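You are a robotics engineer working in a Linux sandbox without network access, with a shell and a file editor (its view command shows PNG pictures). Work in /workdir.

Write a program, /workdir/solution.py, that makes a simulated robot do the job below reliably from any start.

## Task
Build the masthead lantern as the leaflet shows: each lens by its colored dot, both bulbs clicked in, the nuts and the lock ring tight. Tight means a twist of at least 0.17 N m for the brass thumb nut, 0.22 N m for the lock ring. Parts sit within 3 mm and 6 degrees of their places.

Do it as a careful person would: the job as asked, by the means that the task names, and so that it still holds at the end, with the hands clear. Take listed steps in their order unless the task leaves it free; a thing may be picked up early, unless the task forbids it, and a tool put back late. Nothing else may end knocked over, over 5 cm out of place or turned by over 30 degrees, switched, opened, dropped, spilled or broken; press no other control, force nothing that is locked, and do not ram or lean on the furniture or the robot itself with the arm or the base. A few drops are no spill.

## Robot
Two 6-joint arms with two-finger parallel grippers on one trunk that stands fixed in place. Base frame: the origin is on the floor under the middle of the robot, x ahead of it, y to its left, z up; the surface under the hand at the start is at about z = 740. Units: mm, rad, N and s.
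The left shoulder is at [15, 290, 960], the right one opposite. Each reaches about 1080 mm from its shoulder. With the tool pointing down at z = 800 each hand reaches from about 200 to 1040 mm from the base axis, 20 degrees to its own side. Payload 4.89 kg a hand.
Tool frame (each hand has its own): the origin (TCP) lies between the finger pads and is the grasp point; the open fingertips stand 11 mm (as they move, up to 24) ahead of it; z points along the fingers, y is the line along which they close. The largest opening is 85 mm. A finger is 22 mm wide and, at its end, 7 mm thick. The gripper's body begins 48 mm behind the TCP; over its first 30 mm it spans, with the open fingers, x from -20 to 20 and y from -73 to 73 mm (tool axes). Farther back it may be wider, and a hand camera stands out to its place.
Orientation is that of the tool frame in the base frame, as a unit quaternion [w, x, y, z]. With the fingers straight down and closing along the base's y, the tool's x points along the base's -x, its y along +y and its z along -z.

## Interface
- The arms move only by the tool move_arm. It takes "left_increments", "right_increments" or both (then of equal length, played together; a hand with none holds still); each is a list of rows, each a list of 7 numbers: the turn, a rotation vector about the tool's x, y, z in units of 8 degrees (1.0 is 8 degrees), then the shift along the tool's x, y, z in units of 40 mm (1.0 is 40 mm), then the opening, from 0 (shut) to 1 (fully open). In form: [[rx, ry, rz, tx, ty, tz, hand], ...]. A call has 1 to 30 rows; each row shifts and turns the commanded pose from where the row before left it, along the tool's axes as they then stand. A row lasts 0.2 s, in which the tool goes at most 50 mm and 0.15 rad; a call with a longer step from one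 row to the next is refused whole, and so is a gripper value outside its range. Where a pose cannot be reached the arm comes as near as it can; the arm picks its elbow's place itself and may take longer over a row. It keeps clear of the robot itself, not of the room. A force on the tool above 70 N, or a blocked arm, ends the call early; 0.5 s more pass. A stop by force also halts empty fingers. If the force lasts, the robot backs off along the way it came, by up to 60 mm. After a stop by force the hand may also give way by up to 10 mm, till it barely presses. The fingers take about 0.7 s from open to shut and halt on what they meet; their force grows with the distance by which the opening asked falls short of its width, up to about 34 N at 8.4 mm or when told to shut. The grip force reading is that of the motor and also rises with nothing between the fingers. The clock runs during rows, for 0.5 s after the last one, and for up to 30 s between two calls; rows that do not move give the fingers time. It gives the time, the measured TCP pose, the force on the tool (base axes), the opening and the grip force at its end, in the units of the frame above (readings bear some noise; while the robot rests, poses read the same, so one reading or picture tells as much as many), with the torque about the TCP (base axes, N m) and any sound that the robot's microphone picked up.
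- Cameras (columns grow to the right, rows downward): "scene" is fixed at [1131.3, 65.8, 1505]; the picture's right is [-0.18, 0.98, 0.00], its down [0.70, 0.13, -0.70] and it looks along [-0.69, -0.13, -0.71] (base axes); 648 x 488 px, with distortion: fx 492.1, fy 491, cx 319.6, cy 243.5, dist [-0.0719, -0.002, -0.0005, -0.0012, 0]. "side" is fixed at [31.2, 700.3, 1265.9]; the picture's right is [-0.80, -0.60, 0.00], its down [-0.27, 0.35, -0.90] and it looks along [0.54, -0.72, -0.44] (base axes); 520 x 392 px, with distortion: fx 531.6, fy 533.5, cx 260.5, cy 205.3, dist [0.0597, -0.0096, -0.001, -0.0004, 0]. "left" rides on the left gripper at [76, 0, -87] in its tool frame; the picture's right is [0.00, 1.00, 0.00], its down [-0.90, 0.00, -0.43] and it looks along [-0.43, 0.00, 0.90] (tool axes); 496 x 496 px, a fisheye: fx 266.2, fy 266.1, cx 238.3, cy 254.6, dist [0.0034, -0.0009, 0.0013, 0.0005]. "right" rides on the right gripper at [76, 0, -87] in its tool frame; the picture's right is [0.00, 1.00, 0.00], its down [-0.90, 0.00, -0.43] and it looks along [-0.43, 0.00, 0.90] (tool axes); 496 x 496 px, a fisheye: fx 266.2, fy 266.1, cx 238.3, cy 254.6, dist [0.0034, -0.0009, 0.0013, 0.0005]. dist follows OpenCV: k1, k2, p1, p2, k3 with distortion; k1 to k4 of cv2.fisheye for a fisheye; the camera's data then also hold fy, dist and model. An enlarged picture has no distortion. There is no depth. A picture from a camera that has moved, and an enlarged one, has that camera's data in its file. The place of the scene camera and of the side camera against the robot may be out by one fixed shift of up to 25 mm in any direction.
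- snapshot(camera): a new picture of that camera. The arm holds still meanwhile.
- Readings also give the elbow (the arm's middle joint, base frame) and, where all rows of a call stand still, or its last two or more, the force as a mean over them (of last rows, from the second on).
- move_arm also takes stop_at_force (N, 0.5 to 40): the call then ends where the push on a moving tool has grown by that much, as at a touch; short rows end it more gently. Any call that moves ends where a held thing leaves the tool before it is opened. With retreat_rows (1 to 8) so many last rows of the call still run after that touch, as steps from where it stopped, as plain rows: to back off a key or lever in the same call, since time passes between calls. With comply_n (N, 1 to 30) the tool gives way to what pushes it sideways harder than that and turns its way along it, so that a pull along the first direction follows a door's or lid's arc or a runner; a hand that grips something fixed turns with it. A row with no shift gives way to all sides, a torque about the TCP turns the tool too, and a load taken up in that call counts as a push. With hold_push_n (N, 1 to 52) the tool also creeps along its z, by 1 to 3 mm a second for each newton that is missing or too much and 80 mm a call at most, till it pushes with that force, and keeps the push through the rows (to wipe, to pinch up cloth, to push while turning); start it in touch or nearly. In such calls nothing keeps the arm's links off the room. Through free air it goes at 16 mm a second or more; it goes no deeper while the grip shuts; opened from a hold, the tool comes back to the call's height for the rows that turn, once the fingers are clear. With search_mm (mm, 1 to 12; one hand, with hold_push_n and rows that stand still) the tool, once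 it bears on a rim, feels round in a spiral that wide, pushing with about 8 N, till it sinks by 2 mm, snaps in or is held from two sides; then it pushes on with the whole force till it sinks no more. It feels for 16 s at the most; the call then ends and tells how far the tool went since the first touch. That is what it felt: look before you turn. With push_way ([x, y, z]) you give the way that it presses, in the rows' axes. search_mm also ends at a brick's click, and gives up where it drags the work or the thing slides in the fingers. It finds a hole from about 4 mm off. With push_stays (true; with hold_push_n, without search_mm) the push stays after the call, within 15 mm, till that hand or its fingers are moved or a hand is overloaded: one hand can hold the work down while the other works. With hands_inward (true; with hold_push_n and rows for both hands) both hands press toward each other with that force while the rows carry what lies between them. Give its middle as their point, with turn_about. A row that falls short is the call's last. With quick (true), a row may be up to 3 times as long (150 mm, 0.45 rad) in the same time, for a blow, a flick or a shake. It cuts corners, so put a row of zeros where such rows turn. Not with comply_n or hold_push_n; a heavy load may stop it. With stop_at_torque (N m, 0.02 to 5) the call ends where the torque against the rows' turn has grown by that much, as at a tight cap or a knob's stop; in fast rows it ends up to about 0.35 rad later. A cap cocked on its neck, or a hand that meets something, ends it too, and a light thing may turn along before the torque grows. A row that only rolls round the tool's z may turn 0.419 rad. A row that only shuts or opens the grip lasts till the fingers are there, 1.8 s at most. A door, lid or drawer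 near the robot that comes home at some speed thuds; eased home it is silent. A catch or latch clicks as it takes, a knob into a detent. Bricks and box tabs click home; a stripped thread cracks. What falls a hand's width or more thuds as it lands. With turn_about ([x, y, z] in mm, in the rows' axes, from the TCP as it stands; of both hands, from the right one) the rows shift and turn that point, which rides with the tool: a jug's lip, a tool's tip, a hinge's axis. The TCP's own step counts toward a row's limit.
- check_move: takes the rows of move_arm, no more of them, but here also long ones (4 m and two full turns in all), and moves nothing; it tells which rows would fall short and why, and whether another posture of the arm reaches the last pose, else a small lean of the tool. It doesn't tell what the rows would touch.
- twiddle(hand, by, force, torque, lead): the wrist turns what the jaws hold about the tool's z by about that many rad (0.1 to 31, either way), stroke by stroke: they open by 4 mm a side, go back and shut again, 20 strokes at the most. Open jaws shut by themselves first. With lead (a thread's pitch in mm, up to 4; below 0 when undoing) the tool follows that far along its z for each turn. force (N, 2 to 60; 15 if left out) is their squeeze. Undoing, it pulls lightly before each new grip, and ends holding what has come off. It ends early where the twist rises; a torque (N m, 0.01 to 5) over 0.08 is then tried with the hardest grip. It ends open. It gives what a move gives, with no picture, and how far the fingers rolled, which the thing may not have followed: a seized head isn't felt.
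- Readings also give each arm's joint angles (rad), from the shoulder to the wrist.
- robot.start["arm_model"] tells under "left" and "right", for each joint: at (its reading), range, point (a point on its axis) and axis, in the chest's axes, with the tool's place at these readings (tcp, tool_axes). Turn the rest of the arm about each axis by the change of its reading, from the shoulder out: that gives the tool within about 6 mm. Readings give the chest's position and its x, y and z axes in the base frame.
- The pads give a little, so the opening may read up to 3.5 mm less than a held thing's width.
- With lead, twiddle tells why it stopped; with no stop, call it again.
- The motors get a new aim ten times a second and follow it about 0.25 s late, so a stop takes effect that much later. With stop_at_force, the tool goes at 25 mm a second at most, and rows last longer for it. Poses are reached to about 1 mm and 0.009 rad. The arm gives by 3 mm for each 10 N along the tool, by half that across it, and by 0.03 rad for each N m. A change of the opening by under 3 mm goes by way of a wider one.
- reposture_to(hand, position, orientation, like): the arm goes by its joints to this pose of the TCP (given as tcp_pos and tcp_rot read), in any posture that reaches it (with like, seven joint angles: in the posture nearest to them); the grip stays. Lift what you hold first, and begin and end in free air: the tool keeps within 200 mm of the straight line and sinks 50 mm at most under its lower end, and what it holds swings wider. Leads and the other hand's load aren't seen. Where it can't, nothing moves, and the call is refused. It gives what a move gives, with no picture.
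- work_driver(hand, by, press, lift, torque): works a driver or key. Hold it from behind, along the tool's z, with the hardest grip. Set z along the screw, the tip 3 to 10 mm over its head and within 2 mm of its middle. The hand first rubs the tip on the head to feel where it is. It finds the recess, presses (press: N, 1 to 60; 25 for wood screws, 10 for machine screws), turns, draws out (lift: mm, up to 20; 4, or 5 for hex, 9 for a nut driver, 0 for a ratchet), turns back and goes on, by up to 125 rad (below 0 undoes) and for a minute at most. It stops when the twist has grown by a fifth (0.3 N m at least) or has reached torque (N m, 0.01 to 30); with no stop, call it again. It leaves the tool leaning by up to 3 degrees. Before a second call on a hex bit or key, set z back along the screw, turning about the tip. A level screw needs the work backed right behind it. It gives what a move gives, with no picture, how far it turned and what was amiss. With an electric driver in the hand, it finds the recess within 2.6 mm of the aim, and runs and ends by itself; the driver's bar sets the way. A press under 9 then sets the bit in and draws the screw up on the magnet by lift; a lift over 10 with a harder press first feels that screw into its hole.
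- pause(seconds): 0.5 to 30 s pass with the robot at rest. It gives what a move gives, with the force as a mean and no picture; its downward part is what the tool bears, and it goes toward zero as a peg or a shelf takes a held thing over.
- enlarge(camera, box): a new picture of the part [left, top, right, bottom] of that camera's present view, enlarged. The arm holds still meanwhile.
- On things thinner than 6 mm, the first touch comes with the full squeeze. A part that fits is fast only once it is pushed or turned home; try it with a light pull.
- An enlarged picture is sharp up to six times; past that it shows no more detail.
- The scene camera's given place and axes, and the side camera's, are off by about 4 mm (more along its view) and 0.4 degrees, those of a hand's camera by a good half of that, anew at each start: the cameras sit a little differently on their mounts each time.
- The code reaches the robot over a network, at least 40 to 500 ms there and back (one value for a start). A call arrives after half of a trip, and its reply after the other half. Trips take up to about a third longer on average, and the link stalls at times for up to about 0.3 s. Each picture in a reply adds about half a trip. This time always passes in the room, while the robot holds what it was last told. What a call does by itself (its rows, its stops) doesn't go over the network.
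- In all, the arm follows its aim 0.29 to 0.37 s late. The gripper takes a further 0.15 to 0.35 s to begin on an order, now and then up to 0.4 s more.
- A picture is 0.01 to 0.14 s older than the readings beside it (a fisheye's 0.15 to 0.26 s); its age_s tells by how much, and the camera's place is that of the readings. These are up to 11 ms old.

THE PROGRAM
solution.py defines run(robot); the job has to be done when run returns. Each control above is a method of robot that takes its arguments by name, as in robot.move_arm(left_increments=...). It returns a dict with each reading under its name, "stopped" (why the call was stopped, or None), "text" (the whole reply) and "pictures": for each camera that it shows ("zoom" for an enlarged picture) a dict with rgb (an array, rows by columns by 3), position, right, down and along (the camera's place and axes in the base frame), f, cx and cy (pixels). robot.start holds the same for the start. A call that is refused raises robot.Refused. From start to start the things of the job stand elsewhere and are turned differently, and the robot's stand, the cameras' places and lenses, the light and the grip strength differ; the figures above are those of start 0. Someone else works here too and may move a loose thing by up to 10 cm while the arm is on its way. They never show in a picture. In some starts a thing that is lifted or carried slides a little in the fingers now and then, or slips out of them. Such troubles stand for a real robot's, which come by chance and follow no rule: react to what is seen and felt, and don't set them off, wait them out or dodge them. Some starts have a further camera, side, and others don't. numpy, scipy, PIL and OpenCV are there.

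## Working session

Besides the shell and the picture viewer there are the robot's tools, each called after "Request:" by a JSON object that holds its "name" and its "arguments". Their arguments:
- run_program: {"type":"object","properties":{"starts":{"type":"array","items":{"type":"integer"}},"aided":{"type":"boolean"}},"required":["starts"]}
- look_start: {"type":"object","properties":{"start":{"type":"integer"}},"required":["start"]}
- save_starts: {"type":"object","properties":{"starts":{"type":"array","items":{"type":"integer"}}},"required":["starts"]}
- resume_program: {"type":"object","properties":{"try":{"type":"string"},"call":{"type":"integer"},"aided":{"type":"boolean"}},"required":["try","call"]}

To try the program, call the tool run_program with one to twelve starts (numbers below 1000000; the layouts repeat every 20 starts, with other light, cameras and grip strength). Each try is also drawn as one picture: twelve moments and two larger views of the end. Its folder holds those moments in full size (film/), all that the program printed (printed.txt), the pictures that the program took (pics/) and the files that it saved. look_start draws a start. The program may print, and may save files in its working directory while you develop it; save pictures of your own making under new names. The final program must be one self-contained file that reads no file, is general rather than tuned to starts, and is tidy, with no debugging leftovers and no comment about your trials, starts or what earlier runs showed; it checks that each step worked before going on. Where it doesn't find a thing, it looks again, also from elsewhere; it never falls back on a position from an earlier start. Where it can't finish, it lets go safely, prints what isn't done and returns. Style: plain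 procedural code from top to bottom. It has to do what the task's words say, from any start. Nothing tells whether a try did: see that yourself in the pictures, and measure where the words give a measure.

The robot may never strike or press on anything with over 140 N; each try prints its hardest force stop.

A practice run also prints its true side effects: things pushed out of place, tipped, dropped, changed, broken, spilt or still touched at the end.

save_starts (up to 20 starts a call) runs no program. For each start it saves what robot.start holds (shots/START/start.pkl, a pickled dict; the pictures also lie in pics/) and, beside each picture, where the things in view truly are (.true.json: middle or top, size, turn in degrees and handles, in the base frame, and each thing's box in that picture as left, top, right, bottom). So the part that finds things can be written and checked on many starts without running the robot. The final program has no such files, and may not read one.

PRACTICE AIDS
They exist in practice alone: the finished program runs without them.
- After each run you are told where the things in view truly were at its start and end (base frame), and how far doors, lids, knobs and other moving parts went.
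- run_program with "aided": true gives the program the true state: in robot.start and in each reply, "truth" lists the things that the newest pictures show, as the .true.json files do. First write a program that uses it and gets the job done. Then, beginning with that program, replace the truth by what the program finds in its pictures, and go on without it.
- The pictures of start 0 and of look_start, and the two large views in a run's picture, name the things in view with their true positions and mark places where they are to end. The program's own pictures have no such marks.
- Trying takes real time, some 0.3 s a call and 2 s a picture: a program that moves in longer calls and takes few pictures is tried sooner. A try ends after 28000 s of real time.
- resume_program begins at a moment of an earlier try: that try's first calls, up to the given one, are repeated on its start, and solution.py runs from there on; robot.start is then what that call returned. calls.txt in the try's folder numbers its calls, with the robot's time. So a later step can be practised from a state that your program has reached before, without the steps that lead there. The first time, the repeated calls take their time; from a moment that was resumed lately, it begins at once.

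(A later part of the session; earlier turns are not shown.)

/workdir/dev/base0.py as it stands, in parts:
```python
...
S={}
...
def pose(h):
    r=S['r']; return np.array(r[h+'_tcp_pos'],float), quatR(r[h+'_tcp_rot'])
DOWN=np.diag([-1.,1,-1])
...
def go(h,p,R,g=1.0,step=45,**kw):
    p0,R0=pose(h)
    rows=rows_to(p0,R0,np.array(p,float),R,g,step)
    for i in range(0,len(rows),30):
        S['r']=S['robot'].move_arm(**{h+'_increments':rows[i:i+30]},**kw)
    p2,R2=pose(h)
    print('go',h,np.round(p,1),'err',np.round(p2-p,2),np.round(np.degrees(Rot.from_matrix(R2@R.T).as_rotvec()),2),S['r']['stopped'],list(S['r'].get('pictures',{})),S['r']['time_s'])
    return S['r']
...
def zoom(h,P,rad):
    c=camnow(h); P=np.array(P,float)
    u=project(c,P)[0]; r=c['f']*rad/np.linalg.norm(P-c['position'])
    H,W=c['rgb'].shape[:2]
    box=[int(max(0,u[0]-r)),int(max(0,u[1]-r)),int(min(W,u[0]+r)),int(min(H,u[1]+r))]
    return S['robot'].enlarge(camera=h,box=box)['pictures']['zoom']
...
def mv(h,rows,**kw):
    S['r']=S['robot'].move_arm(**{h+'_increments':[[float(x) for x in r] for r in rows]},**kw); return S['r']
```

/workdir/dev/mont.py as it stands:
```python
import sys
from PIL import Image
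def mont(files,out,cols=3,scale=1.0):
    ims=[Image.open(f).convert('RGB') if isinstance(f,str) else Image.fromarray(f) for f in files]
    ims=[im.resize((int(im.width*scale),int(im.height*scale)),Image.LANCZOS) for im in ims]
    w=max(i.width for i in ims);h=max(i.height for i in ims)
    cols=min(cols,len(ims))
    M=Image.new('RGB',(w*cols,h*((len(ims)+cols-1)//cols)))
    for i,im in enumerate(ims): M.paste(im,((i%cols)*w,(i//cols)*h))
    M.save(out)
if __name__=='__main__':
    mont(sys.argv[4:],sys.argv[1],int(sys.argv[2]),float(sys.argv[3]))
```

Request:
{"name": "run_program", "arguments": {"starts": [20], "aided": true}}

```text
start 20: the program ran to its end; ended at 119 s after 89 calls; force stops 0; side effects: none; picture: runs/005_start20/film.png
truly, at the start (base frame, mm): lantern base middle [544.0, 50.0, 779.0], turned -157.0 degrees; light screen middle [541.0, -196.0, 778.0], turned 93.0 degrees; light screen middle [453.0, -112.0, 764.0], turned 86.0 degrees; light screen middle [633.0, -398.0, 764.0], turned -27.0 degrees; red lens middle [519.0, 232.0, 764.0], turned -40.0 degrees; green lens middle [475.0, 331.0, 764.0], turned -30.0 degrees; white lens middle [400.0, 220.0, 764.0], turned -145.0 degrees; lantern deck middle [667.0, 307.0, 763.0], turned -122.0 degrees; seal ring middle [679.0, -121.0, 744.0], turned -118.0 degrees; lens dome middle [626.0, -223.0, 760.0], turned -101.0 degrees; wide bulb middle [481.0, -278.0, 758.0], turned -8.0 degrees; slim bulb middle [385.0, -392.0, 759.0], turned 91.0 degrees; brass thumb nut middle [367.0, -98.0, 748.0], turned 107.0 degrees; brass thumb nut middle [404.0, -150.0, 748.0], turned -15.0 degrees; brass thumb nut middle [422.0, -305.0, 748.0], turned 76.0 degrees;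 lock ring middle [635.0, -316.0, 752.0], turned -149.0 degrees
truly, at the end (base frame, mm): lantern base middle [544.0, 50.0, 779.0], turned -157.0 degrees; light screen middle [541.0, -196.0, 778.0], turned 93.0 degrees; light screen middle [453.0, -112.0, 764.0], turned 86.0 degrees; light screen middle [633.0, -398.0, 764.0], turned -27.0 degrees; red lens middle [519.0, 232.0, 764.0], turned -40.0 degrees; green lens middle [475.0, 331.0, 764.0], turned -30.0 degrees; white lens middle [400.0, 220.0, 764.0], turned -145.0 degrees; lantern deck middle [667.0, 307.0, 763.0], turned -122.0 degrees; seal ring middle [679.0, -121.0, 744.0], turned -118.0 degrees; lens dome middle [626.0, -223.0, 760.0], turned -101.0 degrees; wide bulb middle [481.0, -278.0, 758.0], turned -8.0 degrees; slim bulb middle [385.0, -392.0, 759.0], turned 91.0 degrees; brass thumb nut middle [367.0, -98.0, 748.0], turned 107.0 degrees; brass thumb nut middle [404.0, -150.0, 748.0], turned -15.0 degrees; brass thumb nut middle [422.0, -305.0, 748.0], turned 76.0 degrees; lock ring middle [635.0, -316.0, 752.0], turned -149.0 degrees
91.0, 'tilt': 0, 'foot_top_z': [740.0, 777.0]}, {'name': 'brass thumb nut', 'centre': [367.0, -98.0, 748.0], 'size': [24.0, 24.0, 16.0], 'yaw': 107.0, 'tilt': 0, 'foot_top_z': [740.0, 756.0]}, {'name': 'brass thumb nut', 'centre': [404.0, -150.0, 748.0], 'size': [24.0, 24.0, 16.0], 'yaw': -15.0, 'tilt': 0, 'foot_top_z': [740.0, 756.0]}, {'name': 'brass thumb nut', 'centre': [422.0, -305.0, 748.0], 'size': [24.0, 24.0, 16.0], 'yaw': 76.0, 'tilt': 0, 'foot_top_z': [740.0, 756.0]}, {'name': 'lock ring', 'centre': [635.0, -316.0, 752.0], 'size': [58.0, 58.0, 23.0], 'yaw': -149.0, 'tilt': 0, 'foot_top_z': [740.0, 763.0]}], 'pictures': {}}
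go left [575.3  50.  907.8] err [-1.9   0.    0.21] [ 0.03 -0.21  0.11] None [] 56.1
go left [516.8  50.  908.7] err [-0.2   0.7   0.48] [-0.34  0.34  0.23] None [] 58.3
go left [446.6  50.  943.8] err [ 1.66  0.6  -0.67] [ 0.34 -0.09  0.04] None [] 60.9
go left [530.4  73.6 908.7] err [ 1.1  -1.56 -0.22] [-0.11 -0.2  -0.1 ] None [] 64.0
go left [557.6  73.6 908.7] err [-1.   -0.56 -0.52] [0.04 0.16 0.  ] None [] 67.0
go left [528.3  22.9 927.8] err [-0.95  0.71  0.4 ] [-0.29  0.02 -0.18] None [] 70.0
go left [ 533.4   50.  1019.6] err [ 0.38 -0.2  -1.13] [0.49 0.01 0.17] None [] 74.6
go left [530.4  26.4 908.7] err [ 0.4  -0.24  0.08] [-0.26 -0.02 -0.25] None [] 77.5
go left [557.6  26.4 908.7] err [-1.    0.26  0.78] [-0.16 -0.04  0.16] None [] 80.4
go left [534.9  65.8 930. ] err [ 0.61 -1.28 -0.66] [ 0.    0.01 -0.01] None [] 82.5
go left [ 500  400 1050] err [-1.1 -1.1  1.9] [ 0.11  0.11 -0.34] None [] 87.0
go right [575.3  50.  907.8] err [ 0.1   1.5  -2.49] [-0.36 -0.09 -0.04] None [] 90.1
go right [516.8  50.  908.7] err [ 0.4  -3.1   2.88] [0.46 0.11 0.  ] None [] 92.3
go right [446.6  50.  943.8] err [1.66 0.5  0.03] [0.11 0.02 0.01] None [] 94.1
go right [530.4  73.6 908.7] err [-2.1   0.84 -0.62] [-0.04  0.16 -0.  ] None [] 97.0
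go right [557.6  73.6 908.7] err [-0.2  -0.46  0.78] [-0.2  -0.11 -0.1 ] None [] 100.1
go right [528.3  22.9 927.8] err [1.45 0.51 0.5 ] [-0.07 -0.43 -0.02] None [] 102.2
go right [ 533.4   50.  1019.6] err [-0.62  0.2  -1.53] [ 0.23  0.24 -0.03] None [] 106.6
go right [530.4  26.4 908.7] err [0.5  0.36 0.08] [-0.02  0.26  0.1 ] None [] 109.8
go right [557.6  26.4 908.7] err [-0.1  -1.04  0.18] [0.06 0.1  0.25] None [] 112.8
go right [534.9  65.8 930. ] err [-1.09  0.32  1.34] [ 0.14 -0.2   0.03] None [] 114.8
go right [ 500 -400 1050] err [-1.9  1.1  2.2] [-0.23  0.   -0.34] None [] 119.3
```

```bash
cd /workdir; head -90 runs/005*/printed.txt | cut -c1-900
```

```text
go left [544.  50. 900.] err [ 0.5 -0.7 -1.2] [0.11 0.11 0.  ] None [] 1.8
zero [ 0.6 -0.5 -1.2] [0. 0. 0.] [0.1, -0.1, -0.7] [0.01, 0.02, -0.02] 2.9
zero [ 0.6 -0.5 -1.2] [0. 0. 0.] [0.0, -0.7, 0.1] [-0.01, 0.0, 0.01] 4.0
zero [ 0.6 -0.5 -1.2] [0. 0. 0.] [-0.2, -0.5, -0.5] [0.01, 0.01, 0.03] 5.2
zero5 [ 0.6 -0.5 -1.2] [0. 0. 0.] [0.3, 0.1, 0.5] [0.01, -0.01, -0.03] 7.1
time_s: 7.1
left_tcp_pos: [544.6, 49.5, 898.8]
left_tcp_rot: [0.0, 0.0, 1.0, 0.0]
left_ft_force: [0.3, 0.1, 0.5]
left_mean force: [0.18, -0.14, 0.13]
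left_moment: [0.01, -0.01, -0.03]
left_width: 85.1
left_grip_force: 0.1
left_joint angles: [0.431, 0.398, 0.0, 1.742, 2.14, 1.571, 0.431]
left_elbow: [207.4, 345.3, 1353.4]
right_tcp_pos: [564.8, -432.9, 1008.4]
right_tcp_rot: [0.0, 0.0, 1.0, 0.0]
right_ft_force: [0.8, 0.7, -0.1]
right_mean force: [0.12, 0.1, 0.04]
right_moment: [0.02, -0.02, 0.02]
right_width: 85.1
right_grip_force: 0.1
right_joint angles: [-0.295, 0.044, 0.0, 1.876, 1.92, 1.571, -0.295]
right_elbow: [80.9, -417.8, 1383.9]
left joints allow a turn about the tool's z of: [3.491, -2.618]
chest position: [0.2, 0.1, 960.2]
chest axes: [[1.0, 0.0, 0.0], [0.0, 1.0, 0.0], [0.0, 0.0, 1.0]]
pause [ 0.6 -0.5 -1.2] [0. 0. 0.] [-0.1, 0.1, -0.6] [0.02, 0.0, -0.01] 8.9
dict_keys(['stopped', 'text', 'time_s', 'left_tcp_pos', 'left_tcp_rot', 'left_ft_force', 'left_mean force', 'left_moment', 'left_width', 'left_grip_force', 'left_joint angles', 'left_elbow', 'right_tcp_pos', 'right_tcp_rot', 'right_ft_force', 'right_mean force', 'right_moment', 'right_width', 'right_grip_force', 'right_joint angles', 'right_elbow', 'chest position', 'chest axes', 'truth', 'pictures'])
ax3 0.3 [ 0.6 -0.5 -1.2] [0. 0. 0.] [0.7, 0.2, 0.8] [0.01, -0.01, 0.03] 10.0
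ax3 0.3 [ 0.2  0.1 -0.4] [0. 0. 0.] [0.0, -0.6, -0.2] [-0.01, -0.03, 0.01] 11.2
ax3 0.3 [-1.   0.4 -0.6] [0. 0. 0.] [-0.3, -0.1, 0.2] [0.04, 0.0, 0.02] 12.3
ax3 0.3 [-0.9  0.4 -0.7] [0. 0. 0.] [-0.8, 0.1, 0.2] [-0.02, 0.0, -0.03] 13.4
ax3 -0.3 [-0.9  0.4 -0.6] [0. 0. 0.] [-0.3, -0.4, 0.4] [0.01, 0.03, -0.02] 14.5
ax3 -0.3 [-0.9  0.4 -0.6] [0. 0. 0.] [0.1, -0.2, 0.1] [0.03, -0.01, -0.01] 15.7
ax3 -0.3 [-0.2 -0.5  0.4] [0. 0. 0.] [-0.7, -0.8, -0.3] [0.0, 0.01, 0.01] 16.8
ax3 -0.3 [-0.3 -0.4  0.4] [0. 0. 0.] [0.2, 0.1, -1.1] [-0.01, -0.01, -0.05] 17.9
ax3 -0.3 [ 0.3 -0.2 -0.6] [0. 0. 0.] [0.0, 0.5, -0.3] [-0.01, -0.01, 0.0] 19.0
ax4 0.3 [ 0.1 -0.3 -0.5] [0. 0. 0.] [-0.6, 0.0, 1.0] [0.04, -0.03, 0.03] 20.1
ax4 0.3 [ 0.5  1.4 -0.5] [0. 0. 0.] [0.4, -0.3, -0.3] [-0.02, 0.0, 0.0] 21.2
ax4 0.3 [ 0.5  1.3 -0.5] [0. 0. 0.] [0.4, -0.5, -0.5] [-0.03, 0.01, 0.0] 22.4
ax4 0.3 [ 0.5  1.3 -0.5] [0. 0. 0.] [0.7, 0.1, 0.5] [-0.02, -0.03, -0.06] 23.6
ax4 -0.3 [ 0.5  1.3 -0.5] [0. 0. 0.] [0.2, -0.2, 1.1] [0.02, 0.02, -0.02] 24.7
ax4 -0.3 [ 1.1  0.4 -0.3] [0. 0. 0.] [0.0, -0.6, 0.5] [0.02, 0.02, -0.02] 25.8
ax4 -0.3 [ 1.1  0.5 -0.3] [0. 0. 0.] [0.1, -0.2, 0.3] [0.02, -0.02, 0.03] 26.9
ax4 -0.3 [ 1.1  0.4 -0.3] [0. 0. 0.] [0.2, -1.4, 0.4] [-0.03, 0.02, 0.05] 28.1
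ax4 -0.3 [ 0.1  0.  -0.2] [0. 0. 0.] [0.7, 0.0, -0.2] [0.0, -0.01, 0.0] 29.2
ax5 0.3 [ 0.1  0.  -0.2] [0. 0. 0.] [-0.1, -0.1, 1.3] [0.0, -0.02, 0.0] 30.4
ax5 0.3 [ 0.1  0.  -0.2] [0. 0. 0.] [0.5, 0.3, 0.6] [0.01, -0.02, 0.0] 31.5
ax5 0.3 [ 0.1  0.  -0.2] [0. 0. 0.] [-0.5, 0.2, 0.8] [-0.01, 0.02, 0.02] 32.6
ax5 0.3 [ 0.2 -0.1 -1.4] [0. 0. 0.] [-0.9, -0.7, -0.7] [-0.03, -0.01, -0.03] 33.8
ax5 -0.3 [ 0.2 -0.1 -1.3] [0. 0. 0.] [1.0, 0.3, 0.0] [-0.01, 0.02, 0.0] 34.9
ax5 -0.3 [0. 0. 0.] [0. 0. 0.] [0.2, 0.7, 0.4] [-0.01, 0.01, -0.02] 36.0
ax5 -0.3 [ 0.   0.  -0.1] [0. 0. 0.] [0.2, 0.2, 0.4] [-0.01, 0.01, -0.01] 37.2
ax5 -0.3 [ 0.   0.  -0.1] [0. 0. 0.] [0.4, 0.3, -0.1] [0.03, 0.01, -0.01] 38.3
ax5 -0.3 [0.  0.1 0.7] [0. 0. 0.] [0.4, -0.1, 0.3] [0.03, 0.01, -0.03] 39.4
rz 0.2 [0.  0.1 0.6] [0. 0. 0.] [-0.5, -0.1, 0.6] [0.02, -0.02, 0.02] 40.6
rz 0.2 [0.  0.1 0.7] [ 0.    0.   -0.46] [0.6, 1.2, 0.0] [0.02, 0.01, 0.0] 41.7
rz 0.2 [0.  0.1 0.7] [ 0.    0.   -0.46] [1.0, -0.9, -0.6] [-0.02, -0.01, 0.01] 42.8
rz -0.2 [0.  0.1 0.7] [ 0.    0.   -0.46] [0.1, 0.2, 0.1] [0.04, -0.01, 0.02] 44.0
rz -0.2 [-0.1 -0.1 -0.3] [ 0.    0.   -0.46] [1.1, -0.3, 0.2] [0.02, 0.0, 0.0] 45.1
rz -0.2 [-0.1 -0.1 -0.2] [0. 0. 0.] [0.5, 0.5, 0.6] [0.01, -0.03, 0.0] 46.2
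rz -0.2 [-0.1 -0.1 -0.2] [0. 0. 0.] [-0.3, -0.7, -0.4] [-0.02, 0.0, 0.0] 47.3
z 10 [ 0.1 -0.1 -9.5] [0. 0. 0.] [0.3, 0.0, 0.4] [0.02, -0.01, -0.01] 48.5
z 10 [  0.    0.  -19.4] [0. 0. 0.] [0.5, 0.3, 0.7] [0.03, -0.01, 0.02] 49.5
z 10 [  0.2  -0.1 -29.9] [0. 0. 0.] [-0.6, 0.4, -0.2] [-0.01, -0.01, -0.04] 50.7
z -10 [  0.1   0.2 -20.3] [0. 0. 0.] [-0.7, -0.9, 0.6] [-0.02, -0.02, 0.0] 51.8
z -10 [  0.9   0.2 -10. ] [0. 0. 0.] [0.0, 0.0, -0.3] [-0.01, -0.01, 0.01] 53.0
z -10 [ 1.1 -0.5  0.6] [0. 0. 0.] [-0.8, -0.1, 0.1] [-0.03, 0.0, -0.02] 54.1
{'stopped': None, 'text': 'left hand would fall short: row 1 (row 1: joint 6 at its end (1 is at the shoulder); short by 1.0 mm and 0.681 rad; another posture of the arm reaches the last pose)', 'left hand would fall short': 'row 1 (row 1: joint 6 at its end (1 is at the shoulder); short by 1.0 mm and 0.681 rad; another posture of the arm reaches the last pose)', 'truth': [{'name': 'lantern base', 'centre': [544.0, 50.0, 779.0], 'size': [144.0, 144.0, 78.0], 'yaw': -157.0, 'tilt': 0, 'foot_top_z': [740.0, 817.0]}, {'name': 'light screen', 'centre': [541.0, -196.0, 778.0], 'size': [49.0, 13.0, 48.0], 'yaw': 93.0, 'tilt': 0, 'foot_top_z': [754.0, 802.0]}, {'name': 'light screen', 'centre': [453.0, -112.0, 764.0], 'size': [49.0, 13.0, 48.0], 'yaw': 86.0, 'tilt': 0, 'foot_top_z': [740.0, 788.0]}, {'name': 'light screen', 'centre': [633.0, -398.0, 764.0], 'size': [49.0, 13.0, 48.0], 'yaw': -2
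go left [575.3  50.  907.8] err [-1.9   0.    0.21] [ 0.03 -0.21  0.11] None [] 56.1
go left [516.8  50.  908.7] err [-0.2   0.7   0.48] [-0.34  0.34  0.23] None [] 58.3
go left [446.6  50.  943.8] err [ 1.66  0.6  -0.67] [ 0.34 -0.09  0.04] None [] 60.9
go left [530.4  73.6 908.7] err [ 1.1  -1.56 -0.22] [-0.11 -0.2  -0.1 ] None [] 64.0
go left [557.6  73.6 908.7] err [-1.   -0.56 -0.52] [0.04 0.16 0.  ] None [] 67.0
go left [528.3  22.9 927.8] err [-0.95  0.71  0.4 ] [-0.29  0.02 -0.18] None [] 70.0
go left [ 533.4   50.  1019.6] err [ 0.38 -0.2  -1.13] [0.49 0.01 0.17] None [] 74.6
go left [530.4  26.4 908.7] err [ 0.4  -0.24  0.08] [-0.26 -0.02 -0.25] None [] 77.5
go left [557.6  26.4 908.7] err [-1.    0.26  0.78] [-0.16 -0.04  0.16] None [] 80.4
go left [534.9  65.8 930. ] err [ 0.61 -1.28 -0.66] [ 0.    0.01 -0.01] None [] 82.5
go left [ 500  400 1050] err [-1.1 -1.1  1.9] [ 0.11  0.11 -0.34] None [] 87.0
go right [575.3  50.  907.8] err [ 0.1   1.5  -2.49] [-0.36 -0.09 -0.04] None [] 90.1
go right [516.8  50.  908.7] err [ 0.4  -3.1   2.88] [0.46 0.11 0.  ] None [] 92.3
go right [446.6  50.  943.8] err [1.66 0.5  0.03] [0.11 0.02 0.01] None [] 94.1
go right [530.4  73.6 908.7] err [-2.1   0.84 -0.62] [-0.04  0.16 -0.  ] None [] 97.0
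go right [557.6  73.6 908.7] err [-0.2  -0.46  0.78] [-0.2  -0.11 -0.1 ] None [] 100.1
go right [528.3  22.9 927.8] err [1.45 0.51 0.5 ] [-0.07 -0.43 -0.02] None [] 102.2
go right [ 533.4   50.  1019.6] err [-0.62  0.2  -1.53] [ 0.23  0.24 -0.03] None [] 106.6
go right [530.4  26.4 908.7] err [0.5  0.36 0.08] [-0.02  0.26  0.1 ] None [] 109.8
go right [557.6  26.4 908.7] err [-0.1  -1.04  0.18] [0.06 0.1  0.25] None [] 112.8
```

```bash
cd /workdir && python3 dev/mont.py tmp/m.png 7 0.55 runs/005*/pics/*zoom.png && cat > dev/ba1.py <<'E'
import sys; sys.path.insert(0,'dev')
from base0 import *
from scipy.optimize import least_squares
np.set_printoptions(precision=2,suppress=True,linewidth=200)
V=pickle.load(open('runs/005_start20/views.pkl','rb'))
for h,z,(p,R),j in V:
    C=np.stack([z['right'],z['down'],z['along']],1)
    Rc=R.T@C
    a=np.radians(25.5)
    N=np.array([[0,1,0],[-np.cos(a),0,-np.sin(a)],[-np.sin(a),0,np.cos(a)]]).T
    print(h,R.T@(z['position']-p),np.degrees(Rot.from_matrix(N.T@Rc).as_rotvec()),z['f'],z['cx'],z['cy'])
E
python3 dev/ba1.py
```

```text
left [ 75.78   0.81 -86.41] [0.12 0.07 0.05] 614.9 250.0 242.4
left [ 76.32   0.88 -86.65] [-0.01  0.04  0.22] 615.3 251.4 245.4
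left [ 76.26   0.86 -86.91] [ 0.07 -0.07  0.08] 789.5 257.0 251.4
left [ 76.63  -0.   -86.57] [ 0.09 -0.03  0.1 ] 610.5 251.5 255.1
left [ 76.34  -0.7  -86.75] [ 0.05 -0.16  0.05] 611.9 248.5 249.4
left [ 76.15  -1.05 -86.27] [ 0.04 -0.04  0.1 ] 677.1 248.6 249.6
left [ 76.4    0.42 -86.41] [ 0.02 -0.01  0.21] 934.5 256.7 248.0
left [ 75.33   0.95 -86.52] [ 0.02 -0.04  0.1 ] 615.3 247.2 245.2
left [ 74.92   0.31 -86.9 ] [-0.   -0.14  0.15] 616.0 252.9 249.4
left [ 74.74   0.01 -86.83] [-0.13  0.02  0.06] 676.2 251.6 243.7
right [ 75.7   -0.12 -87.6 ] [0.13 0.26 0.11] 606.5 255.6 250.7
right [ 76.17   1.9  -87.24] [ 0.06 -0.05  0.13] 622.0 247.2 253.7
right [ 75.92   1.35 -87.15] [ 0.17 -0.05  0.06] 796.3 255.6 253.2
right [ 77.     0.3  -87.04] [ 0.04 -0.01  0.06] 614.5 247.2 242.5
right [ 76.78  -0.73 -87.26] [ 0.1  -0.14  0.18] 618.3 254.3 252.3
right [ 76.54  -0.72 -86.39] [-0.03 -0.23  0.19] 678.9 259.2 245.0
right [ 76.06   1.49 -87.02] [ 0.12 -0.02  0.14] 934.5 256.7 244.3
right [ 75.01   0.81 -87.31] [-0.05  0.06  0.05] 614.5 252.9 250.8
right [ 74.77   0.26 -87.43] [-0.01 -0.14  0.14] 613.8 255.6 248.1
right [ 74.2   -0.17 -87.57] [ 0.13 -0.05  0.15] 676.2 253.1 252.6
```

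View /workdir/tmp/m.png

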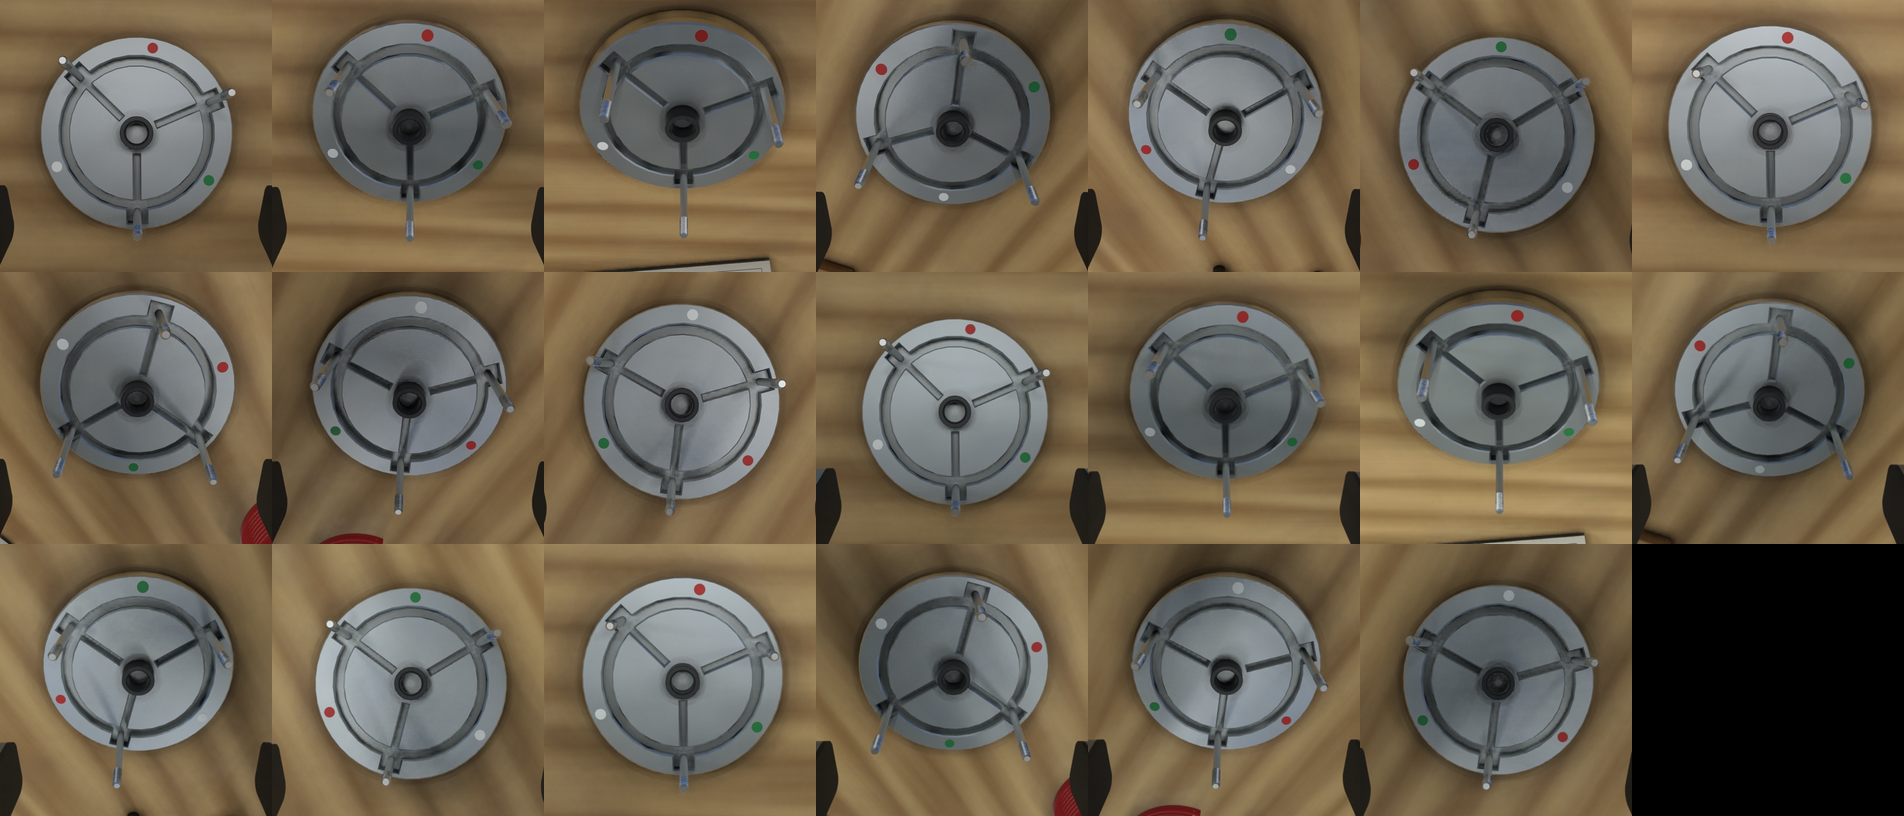

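```bash
cd /workdir && cat > dev/ba1.py <<'E'
import sys; sys.path.insert(0,'dev')
from base0 import *
from scipy.optimize import least_squares
np.set_printoptions(precision=2,suppress=True,linewidth=200)
V=pickle.load(open(sys.argv[1],'rb'))
a=np.radians(25.5)
N=np.array([[0,1,0],[-np.cos(a),0,-np.sin(a)],[-np.sin(a),0,np.cos(a)]]).T
E=lambda v:Rot.from_rotvec(np.radians(v)).as_matrix()
def dot(im,k):
    f=im.astype(np.float32)
    s=(f[...,0]-f[...,1]-1.5*np.abs(f[...,1]-f[...,2])) if k==0 else (f[...,1]-f[...,0])
    s=cv2.GaussianBlur(s,(0,0),1)
    yy,xx=np.mgrid[:496,:496]; s[np.hypot(xx-248,yy-230)>205]=0
    m=(s>0.55*s.max()).astype(np.uint8)
    n,l,st,c=cv2.connectedComponentsWithStats(m)
    i=1+np.argmax(st[1:,4]); 
    mm=cv2.dilate((l==i).astype(np.uint8),np.ones((7,7)))>0
    w=np.clip((s/s.max()-0.3)/0.5,0,1)*mm
    return np.array([(w*xx).sum(),(w*yy).sum()])/w.sum()
for hand in('left','right'):
    W=[v for v in V if v[0]==hand]
    Cs=[np.stack([z['right'],z['down'],z['along']],1) for _,z,_,_ in W]
    def res(x):
        o=[]
        for (h,z,(p,R),j),C in zip(W,Cs):
            o+=list(p+R@x[:3]+x[3:6]-z['position'])
            o+=list(np.degrees(Rot.from_matrix(E(x[9:12])@R@N@E(x[6:9])@C.T).as_rotvec()))
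        return np.array(o)
    r=least_squares(res,np.zeros(12)); print(hand,'struct',r.x,r.fun.reshape(-1,6).std(0))
    U=[np.array([dot(z['rgb'],k) for k in(0,1)]) for _,z,_,_ in W]
    for mode in('tcp','cam','cam+w','mix'):
        def res(x):
            o=[]
            for (h,z,(p,R),j),C,u in zip(W,Cs,U):
                if mode=='tcp': Cc=R@N; t=p+R@[76,0,-87]
                elif mode=='cam': Cc=C;t=z['position']
                elif mode=='cam+w': Cc=E(x[12:15])@C;t=z['position']
                else: Cc=E(-r.x[9:12])@C;t=z['position']-r.x[3:6]
                t=t+R@x[:3];Cc=Cc@E(x[3:6])
                q=(x[6:12].reshape(2,3)-t)@Cc
                o+=list(((q[:,:2]/q[:,2:]*z['f']+[z['cx'],z['cy']]-u)*q[:,2:]/z['f']).ravel())
            return np.array(o+list(x[12:15]*0.01))
        s=least_squares(res,np.r_[np.zeros(6),480,60,760,580,100,760,0,0,0])
        print(mode,s.x,'rms mm',s.fun[:-3].std().round(3),'sd',np.sqrt(np.diag(np.linalg.inv(s.jac.T@s.jac)))[:12]*s.fun[:-3].std())
E
python3 dev/ba1.py runs/005_start20/views.pkl
```

```text
left struct [ 75.78   0.02 -86.94  -0.51   0.78  -0.32   0.02   0.01  -0.09   0.07   0.03  -0.21] [0.15 0.17 0.14 0.04 0.04 0.05]
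tcp [ -3.91   1.21   4.69   0.09  -0.18  -0.26 480.2   61.58 761.51 578.71 104.16 761.52   0.     0.     0.  ] rms mm 0.154 sd [0.61 0.31 1.43 0.06 0.07 0.23 0.38 0.27 0.21 0.32 0.36 0.24]
cam [ -3.97   0.38   5.67   0.03   0.03   0.09 479.9   63.07 761.23 578.33 104.77 761.28   0.     0.     0.  ] rms mm 0.135 sd [0.53 0.27 1.25 0.05 0.06 0.21 0.34 0.24 0.19 0.29 0.32 0.21]
cam+w [ -3.95   0.44   5.12   0.08   0.    -0.16 479.93  63.05 761.22 578.32 105.34 761.39   0.06  -0.05   0.07] rms mm 0.129 sd [0.67 0.38 1.23 0.09 0.08 0.24 0.54 0.44 0.18 0.4  0.45 0.32]
mix [ -3.5   -0.32   4.36   0.06   0.15  -0.71 479.99  60.98 761.42 578.22 104.67 761.32   0.     0.     0.  ] rms mm 0.155 sd [0.61 0.32 1.44 0.06 0.07 0.23 0.39 0.27 0.21 0.33 0.36 0.24]
right struct [ 75.79   0.1  -87.64  -0.29   1.13  -0.44   0.05   0.    -0.05   0.06   0.04  -0.18] [0.22 0.52 0.2  0.08 0.08 0.06]
tcp [  2.48   0.91  -1.81   0.14  -0.07   0.48 480.01  62.46 761.34 579.91 104.19 761.16   0.     0.     0.  ] rms mm 0.141 sd [0.61 0.3  1.39 0.06 0.06 0.21 0.37 0.24 0.19 0.29 0.34 0.22]
cam [  2.29   1.22   3.28  -0.23  -0.1   -0.07 480.39  63.26 760.87 578.49 105.07 760.86   0.     0.     0.  ] rms mm 0.159 sd [0.69 0.33 1.55 0.06 0.07 0.23 0.41 0.27 0.22 0.33 0.38 0.25]
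cam+w [  1.96   1.06   3.66  -0.2   -0.05  -0.04 480.65  62.84 760.89 578.61 104.46 760.85  -0.1   -0.03  -0.04] rms mm 0.153 sd [0.8  0.42 1.51 0.1  0.09 0.28 0.59 0.51 0.21 0.46 0.53 0.34]
mix [  2.37   0.68   2.85  -0.2   -0.02  -0.76 480.59  60.95 761.2  578.21 104.32 761.13   0.     0.     0.  ] rms mm 0.199 sd [0.86 0.42 1.94 0.08 0.09 0.29 0.51 0.34 0.27 0.41 0.48 0.31]
```

```bash
cd /workdir && cat dev/base0.py > solution.py; cat >> solution.py <<'E'
def run(robot):
    S['robot']=robot; S['r']=robot.start
    np.set_printoptions(precision=2,suppress=True,linewidth=200)
    B=[t for t in robot.start['truth'] if t['name']=='lantern base'][0]['centre']
    out=[]
    h='right'
    go('left',[500,450,1050],DOWN)
    P=np.array([B[0]-27,B[1],910.])
    go(h,P,DOWN)
    def show(tag):
        z=zoom(h,B,88); p,R=pose(h)
        out.append((h,z,pose(h),S['r'][h+'_joint angles']))
        print(tag,p-P,z['position']-p-R@[76,0,-87],S['r'][h+'_tcp_rot'],z['right'],z['along'],S['r']['chest position'])
    show('0')
    for d in [(0,1,0),(0,-1,0),(0,-1,0),(0,-1,0),(0,-5,0),(0,1,0),(0,5,0),(5,0,0),(-5,0,0),(0,0,-5),(0,0,5),(0,-30,0),(0,30,0)]:
        mv(h,[[0,0,0,*(np.array(d)/40),1]]); show(d)
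    pickle.dump(out,open('views.pkl','wb'))
    print('.'*1500)
E
```

```text
(no output)
```

Request:
{"name": "run_program", "arguments": {"starts": [20,24,39], "aided": true}}

```text
start 20: the program ran to its end; ended at 28 s after 29 calls; force stops 0; side effects: none; picture: runs/006_start20/film.png
truly, at the start (base frame, mm): lantern base middle [544.0, 50.0, 779.0], turned -157.0 degrees; light screen middle [541.0, -196.0, 778.0], turned 93.0 degrees; light screen middle [453.0, -112.0, 764.0], turned 86.0 degrees; light screen middle [633.0, -398.0, 764.0], turned -27.0 degrees; red lens middle [519.0, 232.0, 764.0], turned -40.0 degrees; green lens middle [475.0, 331.0, 764.0], turned -30.0 degrees; white lens middle [400.0, 220.0, 764.0], turned -145.0 degrees; lantern deck middle [667.0, 307.0, 763.0], turned -122.0 degrees; seal ring middle [679.0, -121.0, 744.0], turned -118.0 degrees; lens dome middle [626.0, -223.0, 760.0], turned -101.0 degrees; wide bulb middle [481.0, -278.0, 758.0], turned -8.0 degrees; slim bulb middle [385.0, -392.0, 759.0], turned 91.0 degrees; brass thumb nut middle [367.0, -98.0, 748.0], turned 107.0 degrees; brass thumb nut middle [404.0, -150.0, 748.0], turned -15.0 degrees; brass thumb nut middle [422.0, -305.0, 748.0], turned 76.0 degrees; lock ring middle [635.0, -316.0, 752.0], turned -149.0 degrees
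truly, at the end (base frame, mm): lantern base middle [544.0, 50.0, 779.0], turned -157.0 degrees; light screen middle [541.0, -196.0, 778.0], turned 93.0 degrees; light screen middle [453.0, -112.0, 764.0], turned 86.0 degrees; light screen middle [633.0, -398.0, 764.0], turned -27.0 degrees; red lens middle [519.0, 232.0, 764.0], turned -40.0 degrees; green lens middle [475.0, 331.0, 764.0], turned -30.0 degrees; white lens middle [400.0, 220.0, 764.0], turned -145.0 degrees; lantern deck middle [667.0, 307.0, 763.0], turned -122.0 degrees; seal ring middle [679.0, -121.0, 744.0], turned -118.0 degrees; lens dome middle [626.0, -223.0, 760.0], turned -101.0 degrees; wide bulb middle [481.0, -278.0, 758.0], turned -8.0 degrees; slim bulb middle [385.0, -392.0, 759.0], turned 91.0 degrees; brass thumb nut middle [367.0, -98.0, 748.0], turned 107.0 degrees; brass thumb nut middle [404.0, -150.0, 748.0], turned -15.0 degrees; brass thumb nut middle [422.0, -305.0, 748.0], turned 76.0 degrees; lock ring middle [635.0, -316.0, 752.0], turned -149.0 degrees
2 0.2] [0.0, 0.0, 1.0, 0.0] [0. 1. 0.] [ 0.43  0.   -0.9 ] [0.2, 0.1, 960.2]
(0, 1, 0) [-0.7 -6.  -0.8] [ 0.   1.1 -0.1] [0.0, 0.0, 1.0, 0.0] [0. 1. 0.] [ 0.43 -0.   -0.9 ] [0.2, 0.1, 960.2]
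(0, 5, 0) [-0.4 -1.1 -1. ] [0.1 1.  0.2] [0.0, 0.0, 1.0, 0.0] [0. 1. 0.] [ 0.43  0.   -0.9 ] [0.2, 0.1, 960.2]
(5, 0, 0) [-6.1 -1.1 -0.1] [ 0.4  1.4 -0.1] [0.0, 0.0, 1.0, 0.0] [0. 1. 0.] [ 0.43  0.   -0.9 ] [0.1, 0.1, 960.2]
(-5, 0, 0) [-1.  -0.8 -0.4] [0.  1.3 0.4] [0.0, 0.0, 1.0, 0.0] [0. 1. 0.] [ 0.43 -0.   -0.9 ] [0.2, 0.1, 960.2]
(0, 0, -5) [-0.7 -1.6  4.7] [-0.1  1.3  0.4] [0.0, 0.0, 1.0, 0.0] [0. 1. 0.] [ 0.43  0.   -0.9 ] [0.2, 0.1, 960.2]
(0, 0, 5) [-0.9 -1.5 -0.9] [-0.1  1.1  0.6] [0.0, 0.0, 1.0, 0.0] [0. 1. 0.] [ 0.43  0.   -0.9 ] [0.2, 0.1, 960.2]
(0, -30, 0) [ -0.2 -31.6  -1.3] [-0.1   1.37  0.3 ] [0.0, 0.0, 1.0, 0.001] [0. 1. 0.] [ 0.43  0.   -0.9 ] [0.1, 0.0, 960.2]
(0, 30, 0) [-0.1 -0.4 -0.9] [0.   0.93 0.  ] [0.0, 0.0, 1.0, -0.001] [0. 1. 0.] [ 0.43 -0.   -0.9 ] [0.2, 0.2, 960.2]
............................................................................................................................................................................................................................................................................................................................................................................................................................................................................................................................................................................................................................................................................................................................................................................................................................................................................................................................................................................................................................................................................................................................................................................................................................................................................................................................................................................................................................................................................................................................................................

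start 24: the program ran to its end; ended at 20 s after 29 calls; force stops 0; side effects: none; picture: runs/006_start24/film.png
truly, at the start (base frame, mm): lantern base middle [391.0, 91.0, 779.0], turned 175.0 degrees; light screen middle [440.0, -67.0, 764.0], turned 180.0 degrees; light screen middle [345.0, -194.0, 764.0], turned -60.0 degrees; light screen middle [425.0, -168.0, 751.0], turned -154.0 degrees; red lens middle [443.0, 228.0, 764.0], turned -26.0 degrees; green lens middle [390.0, 439.0, 764.0], turned -80.0 degrees; white lens middle [345.0, 293.0, 764.0], turned 95.0 degrees; lantern deck middle [600.0, 334.0, 763.0], turned 0.0 degrees; seal ring middle [581.0, -24.0, 744.0], turned 8.0 degrees; lens dome middle [612.0, -380.0, 760.0], turned 73.0 degrees; wide bulb middle [629.0, -166.0, 758.0], turned 111.0 degrees; slim bulb middle [479.0, -349.0, 759.0], turned 91.0 degrees; brass thumb nut middle [305.0, -52.0, 748.0], turned 123.0 degrees; brass thumb nut middle [377.0, -168.0, 748.0], turned -1.0 degrees; brass thumb nut middle [328.0, -121.0, 748.0], turned -165.0 degrees; lock ring middle [646.0, -245.0, 752.0], turned -9.0 degrees
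truly, at the end (base frame, mm): lantern base middle [391.0, 91.0, 779.0], turned 175.0 degrees; light screen middle [440.0, -67.0, 764.0], turned 180.0 degrees; light screen middle [345.0, -194.0, 764.0], turned -60.0 degrees; light screen middle [425.0, -168.0, 751.0], turned -154.0 degrees; red lens middle [443.0, 228.0, 764.0], turned -26.0 degrees; green lens middle [390.0, 439.0, 764.0], turned -80.0 degrees; white lens middle [345.0, 293.0, 764.0], turned 95.0 degrees; lantern deck middle [600.0, 334.0, 763.0], turned 0.0 degrees; seal ring middle [581.0, -24.0, 744.0], turned 8.0 degrees; lens dome middle [612.0, -380.0, 760.0], turned 73.0 degrees; wide bulb middle [629.0, -166.0, 758.0], turned 111.0 degrees; slim bulb middle [479.0, -349.0, 759.0], turned 91.0 degrees; brass thumb nut middle [305.0, -52.0, 748.0], turned 123.0 degrees; brass thumb nut middle [377.0, -168.0, 748.0], turned -1.0 degrees; brass thumb nut middle [328.0, -121.0, 748.0], turned -165.0 degrees; lock ring middle [646.0, -245.0, 752.0], turned -9.0 degrees
6 0.1] [0.0, 0.0, 1.0, 0.0] [0. 1. 0.] [ 0.43  0.   -0.9 ] [0.1, 0.2, 960.1]
(0, 1, 0) [-1.1 -6.1 -0.6] [1.  0.7 0.1] [0.0, 0.0, 1.0, 0.0] [-0.  1.  0.] [ 0.43  0.   -0.9 ] [0.1, 0.2, 960.1]
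(0, 5, 0) [-0.8 -1.5 -0.7] [1.1 0.8 0.3] [0.0, 0.0, 1.0, 0.0] [ 0.  1. -0.] [ 0.43 -0.   -0.9 ] [0.1, 0.2, 960.1]
(5, 0, 0) [-5.3 -1.2 -0.6] [0.8 0.5 0.2] [0.0, 0.0, 1.0, 0.0] [0. 1. 0.] [ 0.43  0.   -0.9 ] [0.1, 0.2, 960.1]
(-5, 0, 0) [-1.6 -1.6 -1.6] [1.4 0.5 0.4] [0.0, 0.0, 1.0, 0.0] [0. 1. 0.] [ 0.43  0.   -0.9 ] [0.1, 0.2, 960.1]
(0, 0, -5) [-1.2 -1.4  4.1] [1.  0.6 0.4] [0.0, 0.0, 1.0, 0.0] [0. 1. 0.] [ 0.43  0.   -0.9 ] [0.1, 0.2, 960.1]
(0, 0, 5) [-0.7 -1.4 -0.4] [0.9 0.8 0.2] [0.0, 0.0, 1.0, 0.0] [-0.  1.  0.] [ 0.43  0.   -0.9 ] [0.1, 0.2, 960.1]
(0, -30, 0) [ -1.1 -30.9  -0.9] [1.   0.57 0.1 ] [0.0, 0.0, 1.0, 0.001] [0. 1. 0.] [ 0.43  0.   -0.9 ] [0.1, 0.1, 960.1]
(0, 30, 0) [-1.9 -0.9 -0.4] [ 0.8   0.53 -0.4 ] [0.0, 0.0, 1.0, -0.001] [-0.  1. -0.] [ 0.43 -0.   -0.9 ] [0.1, 0.3, 960.1]
............................................................................................................................................................................................................................................................................................................................................................................................................................................................................................................................................................................................................................................................................................................................................................................................................................................................................................................................................................................................................................................................................................................................................................................................................................................................................................................................................................................................................................................................................................................................................................

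start 39: the program ran to its end; ended at 19 s after 29 calls; force stops 0; side effects: none; picture: runs/006_start39/film.png
truly, at the start (base frame, mm): lantern base middle [467.0, 223.0, 779.0], turned 122.0 degrees; light screen middle [494.0, -174.0, 764.0], turned 75.0 degrees; light screen middle [478.0, 123.0, 744.0], turned -174.0 degrees; light screen middle [264.0, -6.0, 764.0], turned -79.0 degrees; red lens middle [384.0, 402.0, 764.0], turned 102.0 degrees; green lens middle [372.0, 526.0, 764.0], turned -162.0 degrees; white lens middle [318.0, 285.0, 764.0], turned 15.0 degrees; lantern deck middle [499.0, 602.0, 763.0], turned 106.0 degrees; seal ring middle [579.0, 79.0, 744.0], turned 2.0 degrees; lens dome middle [547.0, -28.0, 760.0], turned -156.0 degrees; wide bulb middle [556.0, -119.0, 758.0], turned -20.0 degrees; slim bulb middle [289.0, -106.0, 759.0], turned 33.0 degrees; brass thumb nut middle [308.0, 108.0, 748.0], turned 65.0 degrees; brass thumb nut middle [345.0, 59.0, 748.0], turned 58.0 degrees; brass thumb nut middle [327.0, -22.0, 748.0], turned -1.0 degrees; lock ring middle [661.0, -85.0, 752.0], turned 23.0 degrees
truly, at the end (base frame, mm): lantern base middle [467.0, 223.0, 779.0], turned 122.0 degrees; light screen middle [494.0, -174.0, 764.0], turned 75.0 degrees; light screen middle [478.0, 123.0, 744.0], turned -174.0 degrees; light screen middle [264.0, -6.0, 764.0], turned -79.0 degrees; red lens middle [384.0, 402.0, 764.0], turned 102.0 degrees; green lens middle [372.0, 526.0, 764.0], turned -162.0 degrees; white lens middle [318.0, 285.0, 764.0], turned 15.0 degrees; lantern deck middle [499.0, 602.0, 763.0], turned 106.0 degrees; seal ring middle [579.0, 79.0, 744.0], turned 2.0 degrees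; lens dome middle [547.0, -28.0, 760.0], turned -156.0 degrees; wide bulb middle [556.0, -119.0, 758.0], turned -20.0 degrees; slim bulb middle [289.0, -106.0, 759.0], turned 33.0 degrees; brass thumb nut middle [308.0, 108.0, 748.0], turned 65.0 degrees; brass thumb nut middle [345.0, 59.0, 748.0], turned 58.0 degrees; brass thumb nut middle [327.0, -22.0, 748.0], turned -1.0 degrees; lock ring middle [661.0, -85.0, 752.0], turned 23.0 degrees
.0, 0.0, 1.0, 0.0] [ 0.  1. -0.] [ 0.43 -0.   -0.9 ] [0.0, 0.0, 959.9]
(0, 1, 0) [-0.5 -5.3  0.8] [0.8 0.5 0. ] [0.0, 0.0, 1.0, 0.0] [ 0.  1. -0.] [ 0.43 -0.   -0.9 ] [0.0, 0.0, 959.9]
(0, 5, 0) [-0.5 -0.9  0.4] [1.1 0.5 0.3] [0.0, 0.0, 1.0, 0.0] [ 0.  1. -0.] [ 0.43 -0.   -0.9 ] [0.0, 0.0, 959.9]
(5, 0, 0) [-5.2 -0.7  0.1] [ 0.9 -0.1  0.1] [0.0, 0.0, 1.0, 0.0] [ 0.  1. -0.] [ 0.43 -0.   -0.9 ] [0.0, 0.0, 959.9]
(-5, 0, 0) [ 0. -1.  1.] [1.1 0.8 0.1] [0.0, 0.0, 1.0, 0.0] [ 0.  1. -0.] [ 0.43 -0.   -0.9 ] [0.0, 0.0, 959.9]
(0, 0, -5) [ 0.3 -0.7  5.1] [0.7 0.3 0.4] [0.0, 0.0, 1.0, 0.0] [ 0.  1. -0.] [ 0.43 -0.   -0.9 ] [0.0, 0.0, 959.9]
(0, 0, 5) [ 0.2 -0.7 -0.2] [1.  0.7 0.2] [0.0, 0.0, 1.0, 0.0] [ 0.  1. -0.] [ 0.43 -0.   -0.9 ] [0.0, 0.0, 959.9]
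(0, -30, 0) [  1.2 -30.5   0.2] [0.8  0.57 0.3 ] [0.0, 0.0, 1.0, 0.001] [0. 1. 0.] [ 0.43  0.   -0.9 ] [0.1, 0.0, 959.9]
(0, 30, 0) [ 1.8 -0.6 -1.4] [0.9  0.63 0.1 ] [0.0, 0.0, 1.0, -0.001] [ 0.  1. -0.] [ 0.43 -0.   -0.9 ] [0.0, 0.1, 959.9]
............................................................................................................................................................................................................................................................................................................................................................................................................................................................................................................................................................................................................................................................................................................................................................................................................................................................................................................................................................................................................................................................................................................................................................................................................................................................................................................................................................................................................................................................................................................................................................
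```

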